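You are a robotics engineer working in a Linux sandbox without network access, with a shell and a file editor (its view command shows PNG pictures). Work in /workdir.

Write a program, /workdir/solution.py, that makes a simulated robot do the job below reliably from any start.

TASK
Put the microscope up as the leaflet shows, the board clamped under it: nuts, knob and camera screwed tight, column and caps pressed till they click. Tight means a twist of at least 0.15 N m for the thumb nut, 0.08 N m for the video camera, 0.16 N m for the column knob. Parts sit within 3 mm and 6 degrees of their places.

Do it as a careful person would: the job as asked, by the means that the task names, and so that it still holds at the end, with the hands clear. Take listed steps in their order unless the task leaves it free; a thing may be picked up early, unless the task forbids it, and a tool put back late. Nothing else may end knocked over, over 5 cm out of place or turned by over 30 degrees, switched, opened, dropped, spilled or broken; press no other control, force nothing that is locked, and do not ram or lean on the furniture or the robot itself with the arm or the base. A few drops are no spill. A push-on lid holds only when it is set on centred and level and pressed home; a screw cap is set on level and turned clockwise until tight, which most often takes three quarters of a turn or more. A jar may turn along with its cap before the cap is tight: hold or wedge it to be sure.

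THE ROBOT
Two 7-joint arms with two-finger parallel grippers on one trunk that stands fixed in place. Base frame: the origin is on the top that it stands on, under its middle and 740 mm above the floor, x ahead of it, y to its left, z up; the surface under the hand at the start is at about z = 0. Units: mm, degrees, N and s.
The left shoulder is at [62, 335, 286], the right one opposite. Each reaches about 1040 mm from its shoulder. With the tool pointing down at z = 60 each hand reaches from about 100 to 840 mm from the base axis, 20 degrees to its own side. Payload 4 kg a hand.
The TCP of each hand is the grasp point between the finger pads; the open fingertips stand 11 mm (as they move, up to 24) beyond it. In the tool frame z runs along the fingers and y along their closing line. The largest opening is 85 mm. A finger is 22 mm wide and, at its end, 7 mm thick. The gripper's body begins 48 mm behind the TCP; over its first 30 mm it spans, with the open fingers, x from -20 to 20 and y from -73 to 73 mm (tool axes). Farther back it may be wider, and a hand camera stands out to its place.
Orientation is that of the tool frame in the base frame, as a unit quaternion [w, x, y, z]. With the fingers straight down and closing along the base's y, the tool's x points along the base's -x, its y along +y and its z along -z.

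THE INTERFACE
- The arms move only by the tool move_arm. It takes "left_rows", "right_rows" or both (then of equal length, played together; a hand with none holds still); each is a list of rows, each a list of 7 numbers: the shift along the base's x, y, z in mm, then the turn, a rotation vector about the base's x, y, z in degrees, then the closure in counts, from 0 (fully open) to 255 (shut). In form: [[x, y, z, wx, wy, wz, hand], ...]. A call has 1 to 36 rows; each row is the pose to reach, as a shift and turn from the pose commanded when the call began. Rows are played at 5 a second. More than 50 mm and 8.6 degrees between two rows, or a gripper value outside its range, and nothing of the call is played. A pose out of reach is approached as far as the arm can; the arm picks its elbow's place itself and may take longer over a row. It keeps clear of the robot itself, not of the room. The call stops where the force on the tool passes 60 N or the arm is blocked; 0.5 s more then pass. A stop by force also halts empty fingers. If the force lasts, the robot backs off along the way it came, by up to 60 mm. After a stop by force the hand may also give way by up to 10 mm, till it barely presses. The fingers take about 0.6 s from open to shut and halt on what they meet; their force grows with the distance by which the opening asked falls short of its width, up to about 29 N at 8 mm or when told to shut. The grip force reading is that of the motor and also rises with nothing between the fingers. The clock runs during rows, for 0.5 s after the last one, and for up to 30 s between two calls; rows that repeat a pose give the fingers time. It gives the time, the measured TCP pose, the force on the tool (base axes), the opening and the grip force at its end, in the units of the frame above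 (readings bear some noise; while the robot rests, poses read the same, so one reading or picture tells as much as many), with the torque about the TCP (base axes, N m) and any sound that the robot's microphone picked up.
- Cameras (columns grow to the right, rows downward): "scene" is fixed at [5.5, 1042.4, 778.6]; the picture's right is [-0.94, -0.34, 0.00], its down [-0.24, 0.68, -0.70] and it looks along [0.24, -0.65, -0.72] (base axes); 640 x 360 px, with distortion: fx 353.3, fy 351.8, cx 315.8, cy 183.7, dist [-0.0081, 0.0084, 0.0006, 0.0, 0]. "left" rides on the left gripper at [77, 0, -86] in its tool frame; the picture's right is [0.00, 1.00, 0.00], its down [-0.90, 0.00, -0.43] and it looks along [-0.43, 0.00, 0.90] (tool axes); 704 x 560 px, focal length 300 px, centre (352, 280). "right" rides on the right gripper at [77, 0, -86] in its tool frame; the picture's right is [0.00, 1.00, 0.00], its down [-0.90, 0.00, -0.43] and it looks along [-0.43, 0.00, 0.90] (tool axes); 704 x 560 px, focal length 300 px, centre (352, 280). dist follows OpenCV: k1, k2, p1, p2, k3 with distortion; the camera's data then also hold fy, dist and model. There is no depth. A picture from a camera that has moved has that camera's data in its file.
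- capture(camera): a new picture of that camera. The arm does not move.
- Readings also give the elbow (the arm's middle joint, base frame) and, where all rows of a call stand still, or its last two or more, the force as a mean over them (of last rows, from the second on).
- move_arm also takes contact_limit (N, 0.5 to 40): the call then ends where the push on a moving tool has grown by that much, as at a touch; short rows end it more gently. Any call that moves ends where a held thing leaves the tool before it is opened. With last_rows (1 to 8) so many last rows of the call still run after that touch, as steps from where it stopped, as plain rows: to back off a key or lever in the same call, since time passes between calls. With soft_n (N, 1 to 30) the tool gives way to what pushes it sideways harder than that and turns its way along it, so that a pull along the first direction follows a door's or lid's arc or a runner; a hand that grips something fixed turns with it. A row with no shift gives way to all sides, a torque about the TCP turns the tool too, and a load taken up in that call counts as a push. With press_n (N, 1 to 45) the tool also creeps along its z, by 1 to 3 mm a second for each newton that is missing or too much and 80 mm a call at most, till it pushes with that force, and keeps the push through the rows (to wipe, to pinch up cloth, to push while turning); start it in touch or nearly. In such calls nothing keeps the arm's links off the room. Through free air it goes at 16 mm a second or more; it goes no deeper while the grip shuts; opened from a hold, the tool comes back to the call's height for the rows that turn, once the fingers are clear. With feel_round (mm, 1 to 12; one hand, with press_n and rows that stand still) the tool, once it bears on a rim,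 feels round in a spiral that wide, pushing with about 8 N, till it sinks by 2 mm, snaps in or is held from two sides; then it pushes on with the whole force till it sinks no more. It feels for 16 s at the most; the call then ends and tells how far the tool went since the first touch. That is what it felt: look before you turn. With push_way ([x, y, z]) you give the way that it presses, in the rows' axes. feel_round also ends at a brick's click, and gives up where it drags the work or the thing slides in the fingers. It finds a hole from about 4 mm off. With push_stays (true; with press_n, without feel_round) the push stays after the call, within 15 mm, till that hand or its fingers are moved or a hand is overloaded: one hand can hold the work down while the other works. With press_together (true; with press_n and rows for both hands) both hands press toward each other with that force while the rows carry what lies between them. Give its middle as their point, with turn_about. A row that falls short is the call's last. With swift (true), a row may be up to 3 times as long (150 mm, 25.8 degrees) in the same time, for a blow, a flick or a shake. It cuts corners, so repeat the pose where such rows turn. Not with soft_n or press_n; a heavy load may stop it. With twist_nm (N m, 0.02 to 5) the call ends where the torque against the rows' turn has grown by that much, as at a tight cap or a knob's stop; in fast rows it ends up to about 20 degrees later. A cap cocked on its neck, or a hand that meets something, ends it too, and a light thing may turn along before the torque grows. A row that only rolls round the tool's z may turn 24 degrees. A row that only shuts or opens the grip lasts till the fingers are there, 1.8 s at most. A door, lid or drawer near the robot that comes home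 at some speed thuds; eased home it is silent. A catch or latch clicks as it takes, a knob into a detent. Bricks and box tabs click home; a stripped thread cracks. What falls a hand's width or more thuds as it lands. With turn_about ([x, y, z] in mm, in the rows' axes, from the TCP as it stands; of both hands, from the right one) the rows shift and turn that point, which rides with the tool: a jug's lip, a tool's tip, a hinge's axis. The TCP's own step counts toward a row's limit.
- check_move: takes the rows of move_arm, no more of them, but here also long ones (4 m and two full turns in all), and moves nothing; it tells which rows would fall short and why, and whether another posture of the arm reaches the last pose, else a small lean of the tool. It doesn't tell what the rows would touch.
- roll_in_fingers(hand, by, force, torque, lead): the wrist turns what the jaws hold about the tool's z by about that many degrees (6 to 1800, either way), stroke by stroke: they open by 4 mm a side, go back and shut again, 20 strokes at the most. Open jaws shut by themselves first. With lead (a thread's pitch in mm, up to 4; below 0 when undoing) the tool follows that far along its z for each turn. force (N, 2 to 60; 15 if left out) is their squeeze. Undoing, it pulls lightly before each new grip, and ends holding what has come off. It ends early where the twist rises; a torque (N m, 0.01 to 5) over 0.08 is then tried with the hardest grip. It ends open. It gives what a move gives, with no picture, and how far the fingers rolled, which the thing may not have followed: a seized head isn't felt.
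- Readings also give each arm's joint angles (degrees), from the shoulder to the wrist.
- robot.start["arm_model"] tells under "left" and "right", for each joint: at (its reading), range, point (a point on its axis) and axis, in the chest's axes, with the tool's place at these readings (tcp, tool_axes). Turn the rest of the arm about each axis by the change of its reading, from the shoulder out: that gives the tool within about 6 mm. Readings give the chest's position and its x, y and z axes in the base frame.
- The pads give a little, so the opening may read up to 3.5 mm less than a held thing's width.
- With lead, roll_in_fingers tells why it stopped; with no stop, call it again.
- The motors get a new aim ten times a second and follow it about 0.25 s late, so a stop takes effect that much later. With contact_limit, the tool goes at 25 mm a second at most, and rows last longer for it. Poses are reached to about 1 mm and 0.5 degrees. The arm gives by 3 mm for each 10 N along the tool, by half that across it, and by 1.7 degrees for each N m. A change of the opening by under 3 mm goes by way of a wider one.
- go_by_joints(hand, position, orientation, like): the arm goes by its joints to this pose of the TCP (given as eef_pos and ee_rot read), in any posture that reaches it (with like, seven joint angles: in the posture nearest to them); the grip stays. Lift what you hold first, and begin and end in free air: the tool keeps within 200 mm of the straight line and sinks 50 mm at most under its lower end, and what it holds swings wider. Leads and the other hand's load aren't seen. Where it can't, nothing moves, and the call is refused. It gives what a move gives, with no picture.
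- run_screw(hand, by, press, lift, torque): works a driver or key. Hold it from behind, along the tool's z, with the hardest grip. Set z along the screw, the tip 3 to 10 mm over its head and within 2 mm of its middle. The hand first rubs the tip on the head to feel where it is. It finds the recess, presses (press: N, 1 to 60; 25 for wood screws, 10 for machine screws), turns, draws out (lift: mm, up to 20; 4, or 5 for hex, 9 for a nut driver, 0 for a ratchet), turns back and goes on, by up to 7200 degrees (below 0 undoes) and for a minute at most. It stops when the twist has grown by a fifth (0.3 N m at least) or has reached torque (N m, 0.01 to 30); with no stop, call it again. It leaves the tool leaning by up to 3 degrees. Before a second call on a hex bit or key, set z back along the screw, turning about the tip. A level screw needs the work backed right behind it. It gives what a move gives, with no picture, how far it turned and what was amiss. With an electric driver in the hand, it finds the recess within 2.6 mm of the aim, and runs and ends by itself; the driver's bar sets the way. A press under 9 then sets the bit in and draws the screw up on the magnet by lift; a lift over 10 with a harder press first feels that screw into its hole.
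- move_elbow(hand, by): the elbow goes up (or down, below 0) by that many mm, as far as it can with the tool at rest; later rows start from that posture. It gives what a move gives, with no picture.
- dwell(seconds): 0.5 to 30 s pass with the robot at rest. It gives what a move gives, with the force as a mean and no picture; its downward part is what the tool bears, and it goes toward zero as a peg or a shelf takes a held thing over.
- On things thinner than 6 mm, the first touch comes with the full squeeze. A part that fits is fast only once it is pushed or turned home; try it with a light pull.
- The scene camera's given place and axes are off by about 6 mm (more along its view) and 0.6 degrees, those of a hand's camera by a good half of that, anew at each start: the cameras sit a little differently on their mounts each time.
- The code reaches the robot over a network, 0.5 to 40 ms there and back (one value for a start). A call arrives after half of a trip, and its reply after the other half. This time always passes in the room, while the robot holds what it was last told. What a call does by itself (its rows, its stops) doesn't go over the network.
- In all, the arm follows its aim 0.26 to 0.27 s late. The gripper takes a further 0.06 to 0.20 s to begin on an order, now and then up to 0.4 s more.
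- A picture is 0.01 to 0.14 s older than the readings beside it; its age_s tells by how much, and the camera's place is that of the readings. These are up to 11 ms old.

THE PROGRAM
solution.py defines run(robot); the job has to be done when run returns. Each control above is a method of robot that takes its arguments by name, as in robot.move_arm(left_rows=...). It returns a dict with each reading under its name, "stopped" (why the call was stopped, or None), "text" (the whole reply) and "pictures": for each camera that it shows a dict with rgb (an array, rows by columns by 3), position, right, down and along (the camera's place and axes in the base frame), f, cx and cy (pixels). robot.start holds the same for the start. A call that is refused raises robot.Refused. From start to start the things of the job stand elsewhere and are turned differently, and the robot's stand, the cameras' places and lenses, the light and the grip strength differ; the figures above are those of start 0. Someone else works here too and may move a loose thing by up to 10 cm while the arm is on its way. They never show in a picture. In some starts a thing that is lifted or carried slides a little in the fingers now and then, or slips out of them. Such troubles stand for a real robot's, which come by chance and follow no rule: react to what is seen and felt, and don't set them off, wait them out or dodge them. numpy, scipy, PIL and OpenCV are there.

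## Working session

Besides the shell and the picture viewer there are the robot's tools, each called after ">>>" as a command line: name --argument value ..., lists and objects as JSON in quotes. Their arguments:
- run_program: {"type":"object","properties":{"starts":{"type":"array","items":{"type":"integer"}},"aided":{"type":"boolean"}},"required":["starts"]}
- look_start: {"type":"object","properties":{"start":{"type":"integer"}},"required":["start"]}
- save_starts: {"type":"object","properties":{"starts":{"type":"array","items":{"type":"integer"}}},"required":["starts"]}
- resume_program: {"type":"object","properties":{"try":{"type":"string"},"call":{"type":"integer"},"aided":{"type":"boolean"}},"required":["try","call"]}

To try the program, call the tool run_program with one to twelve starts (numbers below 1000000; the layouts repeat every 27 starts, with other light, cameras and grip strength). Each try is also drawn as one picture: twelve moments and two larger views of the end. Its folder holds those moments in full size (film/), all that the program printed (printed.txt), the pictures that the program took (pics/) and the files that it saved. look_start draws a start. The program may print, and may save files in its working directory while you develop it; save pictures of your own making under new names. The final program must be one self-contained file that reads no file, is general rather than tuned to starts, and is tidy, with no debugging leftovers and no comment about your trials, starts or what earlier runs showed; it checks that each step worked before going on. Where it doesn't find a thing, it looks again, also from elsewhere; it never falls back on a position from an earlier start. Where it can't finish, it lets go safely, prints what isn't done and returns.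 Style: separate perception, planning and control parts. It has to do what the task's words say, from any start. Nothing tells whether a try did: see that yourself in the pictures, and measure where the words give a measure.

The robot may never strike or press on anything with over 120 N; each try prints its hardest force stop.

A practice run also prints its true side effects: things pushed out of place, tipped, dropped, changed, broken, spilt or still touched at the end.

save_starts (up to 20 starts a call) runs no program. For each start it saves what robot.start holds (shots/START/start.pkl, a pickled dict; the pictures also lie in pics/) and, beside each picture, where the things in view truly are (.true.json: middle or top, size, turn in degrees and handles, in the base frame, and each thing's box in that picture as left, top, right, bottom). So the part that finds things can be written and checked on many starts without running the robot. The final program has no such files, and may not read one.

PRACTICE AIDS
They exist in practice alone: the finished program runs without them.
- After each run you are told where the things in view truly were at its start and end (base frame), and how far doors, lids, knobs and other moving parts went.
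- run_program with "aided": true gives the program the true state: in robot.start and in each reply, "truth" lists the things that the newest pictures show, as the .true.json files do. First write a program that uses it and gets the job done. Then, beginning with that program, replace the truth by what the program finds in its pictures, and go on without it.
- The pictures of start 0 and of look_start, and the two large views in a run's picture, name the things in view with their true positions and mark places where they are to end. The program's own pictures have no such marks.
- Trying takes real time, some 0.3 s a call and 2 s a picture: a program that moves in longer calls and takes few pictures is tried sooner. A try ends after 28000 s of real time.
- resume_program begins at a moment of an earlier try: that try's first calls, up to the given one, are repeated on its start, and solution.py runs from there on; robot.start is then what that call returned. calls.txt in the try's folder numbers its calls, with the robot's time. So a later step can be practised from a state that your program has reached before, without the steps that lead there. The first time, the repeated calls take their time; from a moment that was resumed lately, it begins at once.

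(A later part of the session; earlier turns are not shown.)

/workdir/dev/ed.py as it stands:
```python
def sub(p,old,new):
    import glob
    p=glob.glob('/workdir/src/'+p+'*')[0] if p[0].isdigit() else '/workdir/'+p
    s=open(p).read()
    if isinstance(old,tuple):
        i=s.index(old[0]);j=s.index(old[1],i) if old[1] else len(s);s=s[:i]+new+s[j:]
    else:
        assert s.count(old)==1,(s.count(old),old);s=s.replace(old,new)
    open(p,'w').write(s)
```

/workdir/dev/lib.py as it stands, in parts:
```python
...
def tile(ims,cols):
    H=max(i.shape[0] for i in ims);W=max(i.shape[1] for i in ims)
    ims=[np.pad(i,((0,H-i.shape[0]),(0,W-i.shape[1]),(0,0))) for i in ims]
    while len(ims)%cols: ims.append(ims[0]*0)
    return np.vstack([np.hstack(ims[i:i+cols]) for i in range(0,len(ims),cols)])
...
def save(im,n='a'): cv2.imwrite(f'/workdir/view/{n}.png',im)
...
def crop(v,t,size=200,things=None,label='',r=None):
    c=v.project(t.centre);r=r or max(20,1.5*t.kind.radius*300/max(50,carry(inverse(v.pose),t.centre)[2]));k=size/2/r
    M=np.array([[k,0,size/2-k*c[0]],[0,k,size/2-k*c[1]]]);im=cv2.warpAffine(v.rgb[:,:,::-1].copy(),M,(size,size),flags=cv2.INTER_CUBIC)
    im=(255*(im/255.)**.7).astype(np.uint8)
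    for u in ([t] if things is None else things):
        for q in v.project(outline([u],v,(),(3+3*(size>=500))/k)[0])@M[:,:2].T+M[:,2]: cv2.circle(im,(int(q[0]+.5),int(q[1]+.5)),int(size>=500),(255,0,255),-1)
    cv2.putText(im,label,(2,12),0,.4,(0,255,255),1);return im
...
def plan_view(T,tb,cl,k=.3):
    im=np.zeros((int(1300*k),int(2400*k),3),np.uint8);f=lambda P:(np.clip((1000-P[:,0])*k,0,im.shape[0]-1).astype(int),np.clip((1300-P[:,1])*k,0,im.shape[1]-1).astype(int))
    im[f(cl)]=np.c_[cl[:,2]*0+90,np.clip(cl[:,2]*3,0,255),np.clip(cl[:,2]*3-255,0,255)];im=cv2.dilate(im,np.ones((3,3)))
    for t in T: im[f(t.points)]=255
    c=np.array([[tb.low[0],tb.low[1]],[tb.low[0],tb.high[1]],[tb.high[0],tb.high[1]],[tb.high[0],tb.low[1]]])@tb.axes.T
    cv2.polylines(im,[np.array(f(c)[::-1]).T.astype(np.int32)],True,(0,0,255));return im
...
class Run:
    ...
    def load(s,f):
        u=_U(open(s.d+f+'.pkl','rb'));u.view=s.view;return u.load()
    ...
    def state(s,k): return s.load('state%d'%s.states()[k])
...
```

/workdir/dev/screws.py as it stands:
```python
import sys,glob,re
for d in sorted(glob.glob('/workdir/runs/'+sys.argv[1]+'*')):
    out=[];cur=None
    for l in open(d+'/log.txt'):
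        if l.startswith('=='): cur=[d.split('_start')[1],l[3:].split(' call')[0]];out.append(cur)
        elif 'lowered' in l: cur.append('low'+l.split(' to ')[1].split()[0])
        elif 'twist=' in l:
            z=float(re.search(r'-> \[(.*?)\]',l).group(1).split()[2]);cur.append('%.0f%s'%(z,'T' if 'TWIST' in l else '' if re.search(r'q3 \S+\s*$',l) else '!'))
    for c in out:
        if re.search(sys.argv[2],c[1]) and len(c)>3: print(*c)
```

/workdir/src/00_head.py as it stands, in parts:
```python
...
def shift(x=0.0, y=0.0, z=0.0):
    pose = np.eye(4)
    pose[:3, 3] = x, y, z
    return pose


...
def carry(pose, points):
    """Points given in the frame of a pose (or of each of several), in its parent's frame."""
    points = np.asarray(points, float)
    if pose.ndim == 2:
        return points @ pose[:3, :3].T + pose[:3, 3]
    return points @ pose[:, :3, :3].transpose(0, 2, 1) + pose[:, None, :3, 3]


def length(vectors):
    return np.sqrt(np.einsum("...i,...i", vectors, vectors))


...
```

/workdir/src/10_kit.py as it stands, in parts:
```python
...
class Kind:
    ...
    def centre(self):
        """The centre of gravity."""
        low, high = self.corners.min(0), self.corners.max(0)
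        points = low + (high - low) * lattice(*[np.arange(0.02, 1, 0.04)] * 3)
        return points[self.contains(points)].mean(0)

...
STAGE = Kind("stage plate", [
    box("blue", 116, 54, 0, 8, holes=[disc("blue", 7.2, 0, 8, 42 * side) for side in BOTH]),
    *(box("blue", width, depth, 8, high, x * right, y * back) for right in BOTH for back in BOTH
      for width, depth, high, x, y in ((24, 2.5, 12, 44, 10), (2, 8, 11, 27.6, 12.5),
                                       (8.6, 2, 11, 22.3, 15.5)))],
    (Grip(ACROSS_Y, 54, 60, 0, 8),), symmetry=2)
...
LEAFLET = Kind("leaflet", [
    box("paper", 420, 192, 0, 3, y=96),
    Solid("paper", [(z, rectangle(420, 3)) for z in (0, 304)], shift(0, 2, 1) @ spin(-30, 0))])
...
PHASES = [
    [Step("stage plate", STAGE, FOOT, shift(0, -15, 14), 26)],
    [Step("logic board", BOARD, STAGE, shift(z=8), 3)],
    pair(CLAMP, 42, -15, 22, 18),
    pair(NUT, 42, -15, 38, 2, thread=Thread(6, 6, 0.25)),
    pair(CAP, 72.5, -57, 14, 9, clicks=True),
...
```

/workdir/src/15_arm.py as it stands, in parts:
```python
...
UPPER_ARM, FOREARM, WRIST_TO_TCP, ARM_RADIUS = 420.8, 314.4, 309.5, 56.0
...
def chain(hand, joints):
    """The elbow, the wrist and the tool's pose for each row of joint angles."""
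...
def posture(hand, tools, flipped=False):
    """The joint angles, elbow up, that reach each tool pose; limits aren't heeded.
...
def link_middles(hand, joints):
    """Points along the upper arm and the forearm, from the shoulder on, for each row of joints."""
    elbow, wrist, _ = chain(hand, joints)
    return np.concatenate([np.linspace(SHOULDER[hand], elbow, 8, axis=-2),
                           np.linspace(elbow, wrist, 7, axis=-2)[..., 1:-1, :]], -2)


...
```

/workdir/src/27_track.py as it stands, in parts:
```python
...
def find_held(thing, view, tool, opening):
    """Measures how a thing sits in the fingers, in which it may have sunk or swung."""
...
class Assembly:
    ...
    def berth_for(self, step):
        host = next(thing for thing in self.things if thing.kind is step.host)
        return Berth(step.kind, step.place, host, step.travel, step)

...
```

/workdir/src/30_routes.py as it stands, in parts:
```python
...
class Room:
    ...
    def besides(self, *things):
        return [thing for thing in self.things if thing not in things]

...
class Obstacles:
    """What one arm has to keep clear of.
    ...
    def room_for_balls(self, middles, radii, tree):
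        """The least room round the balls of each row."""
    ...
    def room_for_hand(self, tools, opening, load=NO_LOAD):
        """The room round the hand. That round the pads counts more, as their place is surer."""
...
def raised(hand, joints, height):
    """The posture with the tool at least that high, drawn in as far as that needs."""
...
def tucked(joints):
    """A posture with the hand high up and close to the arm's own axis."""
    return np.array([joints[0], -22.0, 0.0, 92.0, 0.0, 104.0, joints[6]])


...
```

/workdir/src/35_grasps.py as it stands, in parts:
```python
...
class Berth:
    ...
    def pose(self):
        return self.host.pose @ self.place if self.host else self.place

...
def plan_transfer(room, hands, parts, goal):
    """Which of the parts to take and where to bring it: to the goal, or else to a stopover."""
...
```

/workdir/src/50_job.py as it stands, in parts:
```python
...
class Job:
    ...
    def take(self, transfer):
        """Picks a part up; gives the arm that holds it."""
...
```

```bash
cd /workdir
cat > /tmp/a.py <<'E'
exec(open('/workdir/dev/lib.py').read())
S={s.name:s for p in PHASES for s in p}
def parts_room(o,J,op=85):
    T=chain(o.hand,J)[2];links=link_middles(o.hand,J)[:,3:]
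    bulk=np.concatenate([links,carry(T,[(0,0,0),(50,0,-100),(30,0,-200),(0,0,-300)])],1)
    return np.c_[o.room_for_hand(T,op),(length(bulk[:,:,None]-o.other[:,:3])-o.other[:,3]-65).min((1,2)),o.room_for_balls(links,np.full(links.shape[1],ARM_RADIUS),o.all)]
for r,n in (('25','right dimmer cap'),('14','left board clamp')):
    room,A,done,ls,cams,cl=Run('029_start'+r).state(-1);g=A.berth_for(S[n]);P=[t for t in room.besides(*A.things) if t.kind is g.kind]
    tr=plan_transfer(room,{'left':.5,'right':.5},P,g);print([p.centre for p in P],tr.hand,tr.take)
    q=posture(tr.hand,tr.part.pose@tr.take.likeness@tr.grasp.tool@shift(z=-70));o=Obstacles(room,tr.hand)
    print(parts_room(o,np.array([raised(tr.hand,q,h) for h in (0,130,250,370,430)]+[tucked(q)])).T)
room,A,done,ls,cams,cl=Run('029_start21').state(-1)
print([ (t.kind.name,t.centre.round()) for t in room.things if t.kind in (STAGE,LEAFLET)],len(room.things),room.table.axes.T,room.table.low,room.table.high,{h:c.calibrated for h,c in cams.items()})
save(plan_view(room.things,room.table,room.clutter))
E
python /tmp/a.py
```

```text
[array([161.13, 348.58,   7.76]), array([112.59, 261.1 ,   7.76])] right Stance(likeness=array([[-0.97, -0.26,  0.  ,  0.  ],
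       [ 0.26, -0.97,  0.  ,  0.  ],
       [ 0.  ,  0.  ,  1.  ,  0.  ],
       [ 0.  ,  0.  ,  0.  ,  1.  ]]), joints=array([ 78.4 ,  70.49,   0.  ,  36.2 ,  -6.84,  75.68, -69.32]), opening=37.6, cost=np.float64(0.19162027252530933), stroke=140)
[[ 25.    25.    25.    25.    25.    25.  ]
 [ 23.01  25.52 -12.44  -2.56  22.46 372.42]
 [ 25.    25.    25.    25.    25.    25.  ]]
[array([146.01, 348.27,   5.16])] right Stance(likeness=array([[ 1., -0.,  0.,  0.],
       [ 0.,  1.,  0.,  0.],
       [ 0.,  0.,  1.,  0.],
       [ 0.,  0.,  0.,  1.]]), joints=array([ 76.46,  75.83,   0.  ,  25.79, -13.35,  85.49, -60.9 ]), opening=49.0, cost=np.float64(0.7780040354645175), stroke=140)
[[ 25.    25.    20.94  25.    25.    25.  ]
 [ 55.19  52.83 -18.42  -1.13  26.46 374.79]
 [ 25.    25.    25.    25.    25.    25.  ]]
[('leaflet', array([551.,  83., 136.])), ('stage plate', array([ 67., -61.,   4.]))] 25 [[ 0.72  0.69  0.  ]
 [-0.69  0.72  0.  ]] [ -219.91 -1517.53] [557.88 256.57] {'scene': False, 'left': False, 'right': True}
```

View /workdir/view/a.png

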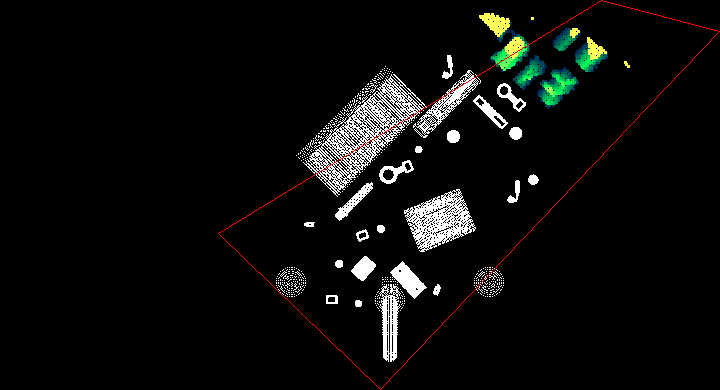

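```bash
cd /workdir && cat > /tmp/a.py <<'E'
exec(open('/workdir/dev/lib.py').read())
R=Run('029_start15');t,v,T,o=R.load('held37');c=[crop(v,t,250,r=55,things=[]),crop(v,t,250,r=55)];find_held(t,v,T,o);c.append(crop(v,t,250,r=55))
R=Run('029_start16')
t,p,v,sc=R.load('sits61');t.pose=p;c.append(crop(v,t,250,r=60));t,p,v,sc=R.load('sits68');t.pose=p;c.append(crop(v,t,250,r=80))
save(tile(c,5))
E
python /tmp/a.py; grep " l J" runs/029_start21/log.txt | awk -F'->' '{print $2}' | cut -d']' -f1 | sed 's/  */ /g' | tr '\n' ';'; echo; ./sm 029_start20 | grep -E "SEEK|again|slipped|PLAN" | cut -c1-120; grep -h "held v" runs/029*/log.txt | sed 's/  */ /g; s/\[ /[/' | awk '{n=NF; d=0; for(i=n-5;i<=n;i++){x=$i; gsub(/[][]/,"",x); x=x<0?-x:x; if(x>d)d=x}; if(d>5||/False/) print}' | cut -c1-110
```

```text
 [195. 226.3 476.3; [172.9 456.9 475.8; [-59.2 451.6 475.5; [-158.3 550.4 451.4;
 PLAN stage plate left cost 5.8 w 54 z [42 0 -91] tip [-16.8 0 5.8] from [145.6 422.1 4.3] 0s
 again v28 stage plate True marks 0.70 0.73 delta [0.7 -0.2 0 0 0 0.1]
stage plate: the stage plate slipped out of the fingers
 SEEK stage plate [240.8 232.5 48.6] v33 (array([241.4, 232.2, 21.7]), array([-0., 0., -1]))
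 PLAN stage plate VIA [304.3 60 58] left cost 18.2 w 54 z [71 0 71] tip [3.1 0 3.8] from [241.4 232.2 21.7] 10s
 again v34 stage plate True marks 0.43 delta [-6.4 1 0.1 -0.1 0.8 0.2]
 PLAN stage plate right cost 9.2 w 54 z [71 0 -71] tip [7.1 0 8.8] from [300 60 58] 1s
 again v36 stage plate False marks 0.08 delta [0 0 0 0 0 0]
 SEEK stage plate [300 60 58] v40 (array([339.6, 59.9, 21.7]), array([-0., -0., -1]))
 PLAN stage plate VIA [304.3 60 58] right cost 17.2 w 54 z [71 0 71] tip [7.1 0 3.8] from [339.6 59.9 21.7] 9s
 again v41 stage plate True marks 0.67 0.89 delta [-3 -0.7 0.2 -0.4 -12.8 -2.8]
 PLAN stage plate VIA [304.3 60 58] right cost 15.5 w 54 z [82 0 57] tip [3.7 0 11.4] from [343.5 59 21.6] 13s
 again v42 stage plate True marks 0.88 0.89 delta [-0.5 1.6 0.4 -0.1 -0.6 0.1]
 PLAN stage plate right cost 8.7 w 54 z [71 0 -71] tip [7.1 0 8.8] from [300 60 58] 1s
 again v44 stage plate True marks 0.52 0.52 delta [0.1 0 0.3 -0.3 -0.2 -0.1]
 PLAN logic board left cost 7.7 w 28 z [26 0 -97] tip [6.6 0 3.2] from [174.5 570.1 14.1] 0s
 again v47 logic board True marks 0.74 0.37 0.74 delta [-0.8 0 0 0 0 0.2]
logic board: the logic board slipped out of the fingers
 SEEK logic board [240.8 231.1 32] v98 None
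 held v37 board clamp True marks 0.38 0.50 0.50 0.28 delta [9.9 0.1 -5.5 0.1 -44. 0.1]
 held v38 board clamp True marks 0.26 0.65 0.65 0.65 delta [-16.2 -0.2 12.1 -0.3 48.6 0.2]
 held v53 ring light True marks 0.53 0.65 0.65 0.65 delta [0. 0.2 -5.5 -1.4 -0.1 0.1]
 held v35 stage plate True marks 0.14 0.43 0.46 0.46 delta [6.5 -0. 0.1 -0.3 3.3 -0.2]Traceback (most recent call last):
  File "/tmp/a.py", line 4, in <module>
    t,p,v,sc=R.load('sits61');t.pose=p;c.append(crop(v,t,250,r=60));t,p,v,sc=R.load('sits68');t.pose=p;c.append(crop(v,t,250,r=80))
             ~~~~~~^^^^^^^^^^
  File "<string>", line 65, in load
FileNotFoundError: [Errno 2] No such file or directory: '/workdir/runs/029_start16/rec/sits61.pkl'
```

View /workdir/view/a.png

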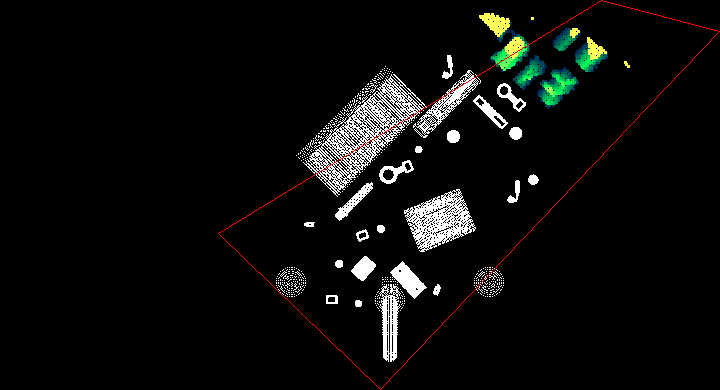

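```bash
cd /workdir && wc -l src/*.py && cat src/00_head.py src/10_kit.py
```

```text
   235 src/00_head.py
   272 src/10_kit.py
   119 src/15_arm.py
   241 src/20_views.py
   116 src/23_fit.py
   216 src/25_find.py
   116 src/27_track.py
   137 src/30_routes.py
   294 src/35_grasps.py
   206 src/40_control.py
   101 src/45_skills.py
   263 src/50_job.py
  2316 total
"""Assembles the board microscope that the leaflet shows.

The file has these parts: geometry, the kit's shapes, perception, planning, control and the job.
Lengths are in mm, angles in degrees, and poses are 4 x 4 matrices in the robot's base frame
unless a name or a docstring says otherwise.
"""
import itertools
from dataclasses import dataclass, field, replace
from functools import cache, cached_property, lru_cache

import cv2
import numpy as np
from scipy.spatial import ConvexHull, cKDTree
from scipy.spatial.transform import Rotation

cv2.setNumThreads(1)


# ======================================================================================
# Geometry
# ======================================================================================

X, Y, Z = np.eye(3)


def shift(x=0.0, y=0.0, z=0.0):
    pose = np.eye(4)
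    pose[:3, 3] = x, y, z
    return pose


def turn(vector):
    """The pose that turns by a rotation vector."""
    pose = np.eye(4)
    pose[:3, :3] = cv2.Rodrigues(np.radians(np.asarray(vector, float)))[0]
    return pose


def turn_vector(pose):
    return Rotation.from_matrix(pose[..., :3, :3]).as_rotvec(degrees=True)


def inverse(pose):
    return np.linalg.inv(pose)


def carry(pose, points):
    """Points given in the frame of a pose (or of each of several), in its parent's frame."""
    points = np.asarray(points, float)
    if pose.ndim == 2:
        return points @ pose[:3, :3].T + pose[:3, 3]
    return points @ pose[:, :3, :3].transpose(0, 2, 1) + pose[:, None, :3, 3]


def length(vectors):
    return np.sqrt(np.einsum("...i,...i", vectors, vectors))


def unit(vectors):
    return vectors / np.maximum(length(vectors), 1e-9)[..., None]


def wrap(angle):
    return (angle + 180.0) % 360.0 - 180.0


def heading(vector):
    return np.degrees(np.arctan2(vector[..., 1], vector[..., 0]))


def angle_between(a, b):
    return np.degrees(np.arccos(np.clip(np.sum(unit(a) * unit(b), -1), -1.0, 1.0)))


def gap(a, b):
    """The distance and the angle between two poses."""
    cosine = (np.sum(a[:3, :3] * b[:3, :3]) - 1.0) / 2.0
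    return length(a[:3, 3] - b[:3, 3]), np.degrees(np.arccos(np.clip(cosine, -1.0, 1.0)))


def turned_about(point, vector):
    """The motion that turns about a point."""
    return shift(*point) @ turn(vector) @ shift(*-np.asarray(point, float))


def moved(pose, step):
    """A pose after a step (a shift, then a rotation vector) in its own axes."""
    return pose @ shift(*step[:3]) @ turn(step[3:])


def spin(angles, axis=2):
    """Poses that turn by each of the angles about one of the frame's axes."""
    angles = np.radians(np.asarray(angles, float))
    poses = np.tile(np.eye(4), angles.shape + (1, 1))
    a, b = (axis + 1) % 3, (axis + 2) % 3
    poses[..., a, a] = poses[..., b, b] = np.cos(angles)
    poses[..., b, a] = np.sin(angles)
    poses[..., a, b] = -np.sin(angles)
    return poses


def lattice(*axes):
    return np.stack(np.meshgrid(*axes, indexing="ij"), -1).reshape(-1, len(axes))


def between(start, end, spacing):
    """Points from one place to another, both included."""
    start, end = np.asarray(start, float), np.asarray(end, float)
    return np.linspace(start, end, int(np.ceil(length(end - start) / spacing)) + 1)


def thinned(points, spacing):
    """The indices of one point in each cell of a grid."""
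    cells = np.floor(points / spacing).astype(np.int64)
    return np.unique(cells @ 4096 ** np.arange(points.shape[1]), return_index=True)[1]


def rectangle(width, depth, corner=0.0):
    """An outline about the origin, anticlockwise, with corners of the given radius."""
    points = []
    for k, (sx, sy) in enumerate(((1, 1), (-1, 1), (-1, -1), (1, -1))):
        for angle in np.radians(90 * k + np.array((0, 30, 60, 90) if corner else (0,))):
            points.append((sx * (width / 2 - corner) + corner * np.cos(angle),
                           sy * (depth / 2 - corner) + corner * np.sin(angle)))
    return np.array(points)


def circle(diameter, sides=24):
    angles = np.arange(sides) * 2 * np.pi / sides
    return np.c_[np.cos(angles), np.sin(angles)] * diameter / (1 + np.cos(np.pi / sides))


class Solid:
    """A convex body, lofted through outlines at rising heights, less some convex holes."""

    def __init__(self, colour, levels, pose=np.eye(4), holes=()):
        self.colour, self.pose, self.holes = colour, pose, holes
        local = np.array([np.c_[outline, np.full(len(outline), z)] for z, outline in levels])
        low, high = local.min((0, 1)), local.max((0, 1))
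        self.middle, self.half = pose @ shift(*(low + high) / 2), (high - low) / 2
        self.round = local.shape[1] > 16
        rings = carry(pose, local)
        onward = np.roll(rings, -1, 1)
        sides = unit(np.cross((onward - rings)[:-1], rings[1:] - rings[:-1]))
        lid = np.broadcast_to(pose[:3, 2], sides[:1].shape)
        faces = np.concatenate([-lid, sides, lid])
        self.rings, self.sides = rings, sides
        self.normals = np.vstack([sides.reshape(-1, 3), -pose[:3, 2], pose[:3, 2]])
        on_faces = np.vstack([rings[:-1].reshape(-1, 3), rings[0, 0], rings[-1, 0]])
        self.offsets = np.sum(self.normals * on_faces, 1)
        level_edges = np.stack([rings, onward, faces[:-1], faces[1:]], 2)
        rising_edges = np.stack([rings[:-1], rings[1:], np.roll(sides, 1, 1), sides], 2)
        own = np.concatenate([level_edges, rising_edges]).reshape(-1, 4, 3)
        # Each edge: its two ends and the outward normals of the two faces that meet in it.
        self.edges = np.concatenate([own] + [hole.edges_as_hole() for hole in holes])

    def edges_as_hole(self):
        edges = self.edges.copy()
        walls = np.abs(edges[:, 2:] @ self.pose[:3, 2]) < 0.99
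        edges[:, 2:][walls] *= -1
        return edges

    def skin(self, spacing):
        """Points all over the surface, and the outward normal at each."""
        quads = [(below[k - 1], below[k], above[k - 1], above[k], normals[k - 1])
                 for below, above, normals in zip(self.rings, self.rings[1:], self.sides)
                 for k in range(len(normals))]
        for ring, normal in zip(self.rings[[0, -1]], self.normals[-2:]):
            quads += [(ring[k - 1], ring[k], ring.mean(0), ring.mean(0), normal)
                      for k in range(len(ring))]
        points, normals = [], []
        for a, b, c, d, normal in quads:
            across = int(max(length(b - a), length(d - c)) / spacing) + 2
            along = int(max(length(c - a), length(d - b)) / spacing) + 2
            patch = np.linspace(np.linspace(a, b, across), np.linspace(c, d, across), along)
            points.append(patch.reshape(-1, 3))
            normals.append(np.tile(normal, (across * along, 1)))
        points, normals = np.concatenate(points), np.concatenate(normals)
        kept = self.depth_of(points - 0.05 * normals) > -0.03
        return points[kept], normals[kept]

    def depth_of(self, points, filled=False):
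        """How deep points lie inside the body (below zero outside), its holes filled or not."""
        depth = (self.offsets - points @ self.normals.T).min(1)
        for hole in () if filled else self.holes:
            depth = np.minimum(depth, -hole.depth_of(points))
        return depth

    def span(self, eye, rays, grown):
        """The shares of each ray from the eye at which it enters and leaves the outer body."""
        rate = rays @ self.normals.T
        rate[np.abs(rate) < 1e-9] = 1e-9
        share = (self.offsets + grown - self.normals @ eye) / rate
        return (np.where(rate < 0, share, 0.0).max(1),
                np.minimum(np.where(rate > 0, share, 1.0).min(1), 1.0))

    def hides(self, eye, rays):
        """Which rays from the eye pass through the body before they end."""
        hidden = np.zeros(len(rays), bool)
        to_middle = self.middle[:3, 3] - eye
        passing = to_middle @ to_middle - (rays @ to_middle) ** 2 / np.sum(rays * rays, 1)
        near = np.flatnonzero(passing < self.half @ self.half)
        if len(near):
            enter, leave = self.span(eye, rays[near], -0.15)
            blocked = enter < leave
            for hole in self.holes:
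                hole_enter, hole_leave = hole.span(eye, rays[near], 0.15)
                blocked &= ~((hole_enter <= enter) & (hole_leave >= leave))
            hidden[near] = blocked
        return hidden


def box(colour, width, depth, low, high, x=0.0, y=0.0, corner=0.0, holes=()):
    outline = rectangle(width, depth, corner)
    return Solid(colour, [(low, outline), (high, outline)], shift(x, y), holes)


def lathe(colour, profile, pose=np.eye(4), holes=()):
    """A round body; the profile lists pairs of height and diameter."""
    return Solid(colour, [(z, circle(diameter)) for z, diameter in profile], pose, holes)


def disc(colour, diameter, low, high, x=0.0, y=0.0, holes=()):
    return lathe(colour, [(low, diameter), (high, diameter)], shift(x, y), holes)


def tapered(colour, profile, x=0.0, y=0.0):
    """A bar; the profile lists triples of height, width and depth."""
    return Solid(colour, [(z, rectangle(w, d)) for z, w, d in profile], shift(x, y))


def rod(colour, start, end, diameter):
    way = np.subtract(end, start)
    lean = unit(np.cross(Z, way)) * angle_between(Z, way)
    return lathe(colour, [(0, diameter), (length(way), diameter)], shift(*start) @ turn(lean))


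# ======================================================================================
# The kit: shapes of the parts and the leaflet's steps
# ======================================================================================

@dataclass(frozen=True, eq=False)
class Grip:
    """Two opposite faces by which a part can be held; they face along the y of the frame."""
    frame: np.ndarray
    width: float
    breadth: float
    low: float
    high: float
    cost: float = 0.0


ACROSS_X, ACROSS_Y = spin(90), np.eye(4)


@dataclass(eq=False)
class Kind:
    """A sort of thing. Its frame has z up and the origin at the bottom, as it sits when fitted."""
    name: str
    solids: list
    grips: tuple = ()
    symmetry: int = 1               # how many turns about z leave it the same
    finger_floor: float = 1.0       # when it is in its place, fingertips stay above this height
    found_at: float = 0.0           # the height of the stand on which it is laid out
    found_lying: bool = False
    reversible: bool = False        # whether it is the same upside down

    @cached_property
    def corners(self):
        return np.concatenate([solid.rings.reshape(-1, 3) for solid in self.solids])

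    @cached_property
    def centre(self):
        """The centre of gravity."""
        low, high = self.corners.min(0), self.corners.max(0)
        points = low + (high - low) * lattice(*[np.arange(0.02, 1, 0.04)] * 3)
        return points[self.contains(points)].mean(0)

    @cached_property
    def radius(self):
        return length(self.corners - self.centre).max()

    @cached_property
    def likenesses(self):
        return spin(np.arange(self.symmetry) * 360 / self.symmetry)

    def contains(self, points, without=None):
        return np.any([np.zeros(len(points), bool)]
                      + [solid.depth_of(points) > 0 for solid in self.solids
                         if solid is not without], 0)

    @cached_property
    def edges(self):
        """Samples along the edges: each a point, the edge's direction and its faces' normals."""
        spacing, samples = max(1.2, self.radius / 40), []
        for solid in self.solids:
            start, end, first, second = solid.edges.transpose(1, 0, 2)
            counts = np.maximum(1, np.round(length(end - start) / spacing).astype(int))
            share = np.concatenate([(np.arange(count) + 0.5) / count for count in counts])
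            start, end, first, second = np.repeat(solid.edges, counts, 0).transpose(1, 0, 2)
            points = start + (end - start) * share[:, None]
            outer, one, other = (self.contains(points + 0.15 * way, without=solid)
                                 for way in (first + second, first - second, second - first))
            real = np.where(outer, one != other, ~one & ~other)
            samples.append(np.stack([points, unit(end - start), first, second], 1)[real])
        return np.concatenate(samples)

    @cached_property
    def skin(self):
        """Points on the outer surface, their normals and their colours."""
        spacing = np.clip(self.radius / 25, 2.5, 8.0)
        patches = [solid.skin(spacing) for solid in self.solids]
        points, normals = (np.concatenate(part) for part in zip(*patches))
        colours = np.repeat([solid.colour for solid in self.solids], [len(p) for p, _ in patches])
        bare = np.flatnonzero(~self.contains(points + 0.1 * normals))
        kept = bare[thinned(points[bare] + 0.4 * spacing * normals[bare], 0.7 * spacing)]
        return points[kept], normals[kept], colours[kept]

    @cached_property
    def skin_tree(self):
        return cKDTree(self.skin[0])

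    @cached_property
    def off_edges(self):
        """Which points of the skin lie far enough from the sharp edges to show their colour."""
        sharp = np.sum(self.edges[:, 2] * self.edges[:, 3], 1) < 0.8
        return cKDTree(self.edges[sharp, 0]).query(self.skin[0])[0] > max(1.5, self.radius / 40)

    @cached_property
    def rests(self):
        """The different poses in which it can lie on a level surface at height zero."""
        hull, rests = ConvexHull(self.corners), []
        for corners, plane in zip(self.corners[hull.simplices], hull.equations):
            down, sides = plane[:3], np.roll(corners, -1, 0) - corners
            inward = unit(np.cross(sides, self.centre - corners)) @ down
            alike = self.likenesses[:, :3, :3] @ -down
            if self.reversible and down[2] > 0.9:
                continue
            if ((inward.min() > -0.02 or inward.max() < 0.02)
                    and all(angle_between(alike, rest[2, :3]).min() > 12 for rest in rests)):
                axis = unit(np.cross(down, -Z)) if abs(down[2]) < 0.9999 else X
                rests.append(shift(z=-plane[3]) @ turn(axis * angle_between(down, -Z)))
        return rests

    @cached_property
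    def usual_rests(self):
        if self.found_lying:
            return [shift(z=height) @ rest for rest in self.rests if abs(rest[2, 1]) > 0.95
                    for height in {0.0, self.found_at}]
        return [shift(z=self.found_at)]


ROUND = 24


def sleeve(colour, height, width=36, x=0.0, holes=()):
    """A block that slides over the column."""
    return box(colour, width, 28, 0, height, x=x, corner=3,
               holes=[box(colour, 24.6, 16.6, 0, height), *holes])


def socket(width, depth, low, high, x, y):
    """A socket with a chamfered mouth for a bar of the given section."""
    hole = tapered("pale", [(low, width + 0.6, depth + 0.6), (high - 3, width + 0.6, depth + 0.6),
                            (high, width + 4, depth + 4)], x, y)
    return box("pale", width + 8.8, depth + 8.8, low, high, x, y, holes=[hole])


def ring_on_sleeve(name, colour, height, outside, inside, thickness):
    solids = [sleeve(colour, height), box(colour, 18, 56 - inside / 2 - 2, 0, thickness,
                                          y=-41 + inside / 4),
              disc(colour, outside, 0, thickness, y=-70,
                   holes=[disc(colour, inside, 0, thickness, y=-70)])]
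    link = 56 - outside / 2
    return Kind(name, solids, (Grip(shift(y=-14 - link / 2) @ ACROSS_X, 18, link - 4, 0, thickness),
                               Grip(ACROSS_X, 36, 22, 0, height), Grip(ACROSS_Y, 28, 30, thickness + 1, height, 1.0)))


def screen_solids(low):
    return [box("dark", 40, 10, low, low + 16), box("dark", 128, 14, low + 16, low + 96),
            box("glass", 116, 0.4, low + 22, low + 90, y=-7)]


BOTH = (1, -1)
FOOT = Kind("foot", [
    box("pale", 200, 150, 2, 14, corner=10), socket(24, 16, 14, 38.5, 0, 55),
    *(socket(12, 12, 14, 30.5, 85 * side, -15) for side in BOTH),
    *(lathe("metal", [(14, 6), (38.5, 6), (40, 4)], shift(42 * side, -15)) for side in BOTH),
    *(disc("metal", 5.5, 14, 22.5, 72.5 * side, -57) for side in BOTH)])
STAGE = Kind("stage plate", [
    box("blue", 116, 54, 0, 8, holes=[disc("blue", 7.2, 0, 8, 42 * side) for side in BOTH]),
    *(box("blue", width, depth, 8, high, x * right, y * back) for right in BOTH for back in BOTH
      for width, depth, high, x, y in ((24, 2.5, 12, 44, 10), (2, 8, 11, 27.6, 12.5),
                                       (8.6, 2, 11, 22.3, 15.5)))],
    (Grip(ACROSS_Y, 54, 60, 0, 8),), symmetry=2)
BOARD = Kind("logic board", [
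    box("green", 52, 28, 0, 4), box("metal", 16, 15.6, 4, 5, -11, 4.2)],
    (Grip(ACROSS_Y, 28, 22, 0, 4),), finger_floor=0.4, found_at=12)
CLAMP = Kind("board clamp", [
    box("red", 26, 16, 0, 10, holes=[disc("red", 7.3, 0, 10)]), box("red", 7, 8, 4.5, 10, -16.5)],
    (Grip(ACROSS_Y, 16, 26, 0, 10), Grip(shift(-3.5) @ ACROSS_X, 33, 8, 4.5, 10, 2.0)), finger_floor=4.3)
NUT = Kind("thumb nut", [
    disc("brass", 14, 0, 3), disc("brass", 24.3, 3, 12.5, holes=[disc("brass", 6, 3, 12.5)])],
    (Grip(ACROSS_Y, 24.3, 2, 3, 12.5),), symmetry=ROUND, finger_floor=2.5)
CAP = Kind("dimmer cap", [disc("dark", 21.6, 0, 15), disc("orange", 16.5, 15, 16)],
           (Grip(ACROSS_Y, 21.6, 2, 0, 15),), symmetry=ROUND, finger_floor=3.5)
COLUMN = Kind("column", [
    tapered("metal", [(0, 21, 13), (2, 24, 16), (149.5, 24, 16), (153, 19.6, 11.6)]),
    box("metal", 36, 15.8, 24.3, 30), disc("metal", 7.8, 153, 162)],
    (Grip(ACROSS_X, 24, 16, 45, 120), Grip(ACROSS_Y, 16, 24, 60, 140)), symmetry=2, finger_floor=32,
    found_lying=True)
SPACER = Kind("column spacer", [sleeve("red", 24)],
              (Grip(ACROSS_X, 36, 22, 0, 24), Grip(ACROSS_Y, 28, 30, 0, 24)), symmetry=2, finger_floor=3,
              reversible=True)
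RING_LIGHT = ring_on_sleeve("ring light", "cream", 24, 58, 38, 10)
LENS_ARM = ring_on_sleeve("lens arm", "dark", 30, 46, 30.6, 14)
BRACKET = Kind("screen bracket", [sleeve("grey", 20, 134, 49, [box("grey", 41, 10.8, 0, 20, 88)])],
               (Grip(shift(40), 28, 110, 0, 20),), finger_floor=3)
KNOB = Kind("column knob", [disc("dark", 19.5, 0, 11), disc("dark", 31.5, 11, 23)],
            (Grip(ACROSS_Y, 31.7, 2, 11, 23),), symmetry=ROUND, finger_floor=8)
LENS = Kind("zoom lens", [
    disc("dark", 30, 0, 32), disc("dark", 40, 32, 70.5), disc("metal", 24, 70.5, 75.7),
    disc("glass", 17.5, 75.7, 76)], (Grip(ACROSS_Y, 40, 2, 33, 70),), symmetry=ROUND, finger_floor=36)
VIDEO = Kind("video camera", [
    disc("metal", 38, 0, 5), disc("blue", 40.5, 5, 40), disc("dark", 28, 40, 40.3)],
    (Grip(ACROSS_Y, 41.4, 2, 5, 39),), symmetry=ROUND, finger_floor=10)
SCREEN = Kind("screen", screen_solids(0), (Grip(ACROSS_Y, 14, 128, 20, 96),), finger_floor=25)
LAMP_HEAD = shift(-11.3, 0, 68.5) @ spin(-120, 1)
LAMP = Kind("side lamp", [
    tapered("dark", [(0, 10, 10), (1.5, 12, 12), (38, 12, 12)]), disc("metal", 4.8, 38, 58.5),
    rod("metal", (0, 0, 58), (-6.6, 0, 68.4), 4.8),
    lathe("metal", [(0, 9), (5, 18), (20, 18)], LAMP_HEAD)],
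    (Grip(ACROSS_X, 12, 12, 19, 38), Grip(ACROSS_Y, 12, 12, 19, 38),
     *(Grip(LAMP_HEAD @ spin(roll), 18, 2, 5, 20, 3.0) for roll in (0, -20, 20, 90))),
    finger_floor=19, found_at=4, found_lying=True)

RACK_SOCKETS = (-110, -170)
RACK = Kind("rack", [box("pale", 270, 55, 0, 4.5, x=-65, corner=5), box("pale", 51, 21, 4.5, 22),
                     *(socket(12, 12, 4.5, 20.5, x, 0) for x in RACK_SOCKETS)])
LAMP_SOCKETS = {FOOT: [(85 * side, -15, 14) for side in BOTH],
                RACK: [(x, 0, 4.5) for x in RACK_SOCKETS]}
SCREEN_IN_RACK = shift(z=7)
FULL_RACK = Kind("screen in its rack", RACK.solids + screen_solids(SCREEN_IN_RACK[2, 3]))
BOARD_STAND = Kind("board stand", [box("pale", 70, 50, 0, 4, corner=5),
                                   box("pale", 36, 16, 4, 12)])
LEAFLET = Kind("leaflet", [
    box("paper", 420, 192, 0, 3, y=96),
    Solid("paper", [(z, rectangle(420, 3)) for z in (0, 304)], shift(0, 2, 1) @ spin(-30, 0))])
ROBOT_STAND = Kind("robot's stand", [
    disc("grey", 98, 0, 87), box("dark", 190, 47, 87, 106, x=-20),
    rod("grey", (-5, 0, 100), (-185, 0, 770), 42),
    *(disc("pale", 98, 0, 335, 60, 330 * side) for side in BOTH)])

COMES_WITH = {FULL_RACK: [(RACK, np.eye(4)), (SCREEN, SCREEN_IN_RACK)],
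              BOARD: [(BOARD, np.eye(4)), (BOARD_STAND, shift(z=-BOARD.found_at))]}
LAID_OUT = {LEAFLET: 2, FOOT: 1, FULL_RACK: 1, STAGE: 1, COLUMN: 1, BRACKET: 1, RING_LIGHT: 1,
            LENS_ARM: 1, BOARD: 1, LENS: 1, VIDEO: 1, LAMP: 2, SPACER: 2, CLAMP: 2, KNOB: 1,
            NUT: 2, CAP: 2}


@dataclass(frozen=True)
class Thread:
    run: float              # how far the part sinks from the thread's start until it is tight
    turns: float
    twist: float            # N m, with a margin over what counts as tight
    press: float = 0.0      # N, to wedge a counterpart that would otherwise turn along


@dataclass(frozen=True, eq=False)
class Step:
    """A part goes straight down into a place on its host."""
    name: str
    kind: Kind
    host: Kind
    place: np.ndarray       # in the host's frame; for a screwed part, the start of its thread
    travel: float           # from where part and host can first meet down to the place
    clicks: bool = False
    thread: Thread = None


def on_column(name, kind, height):
    return [Step(name, kind, COLUMN, shift(z=height), 162 - height)]


def pair(kind, x, y, z, travel, **fastening):
    return [Step(f"{side} {kind.name}", kind, FOOT, shift(sign * x, y, z) @ spin(90 - 90 * sign),
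                 travel, **fastening) for side, sign in (("right", 1), ("left", -1))]


# The leaflet's order; the steps within one phase don't depend on each other.
PHASES = [
    [Step("stage plate", STAGE, FOOT, shift(0, -15, 14), 26)],
    [Step("logic board", BOARD, STAGE, shift(z=8), 3)],
    pair(CLAMP, 42, -15, 22, 18),
    pair(NUT, 42, -15, 38, 2, thread=Thread(6, 6, 0.25)),
    pair(CAP, 72.5, -57, 14, 9, clicks=True),
    [Step("column", COLUMN, FOOT, shift(0, 55, 14), 24.5, clicks=True)],
    on_column("lower spacer", SPACER, 30),
    on_column("ring light", RING_LIGHT, 54),
    on_column("lens arm", LENS_ARM, 78),
    on_column("upper spacer", SPACER, 108),
    on_column("screen bracket", BRACKET, 132),
    [Step("column knob", KNOB, COLUMN, shift(z=159.5), 2.5, thread=Thread(7, 6, 0.27))],
    [Step("zoom lens", LENS, LENS_ARM, shift(0, -70, -18), 32)],
    [Step("video camera", VIDEO, LENS, shift(z=74.5), 1.5, thread=Thread(3.5, 3, 0.13, press=20))],
    [*pair(LAMP, 85, -15, 14, 16.5), Step("screen", SCREEN, BRACKET, shift(88, 0, 4), 16)],
]
```

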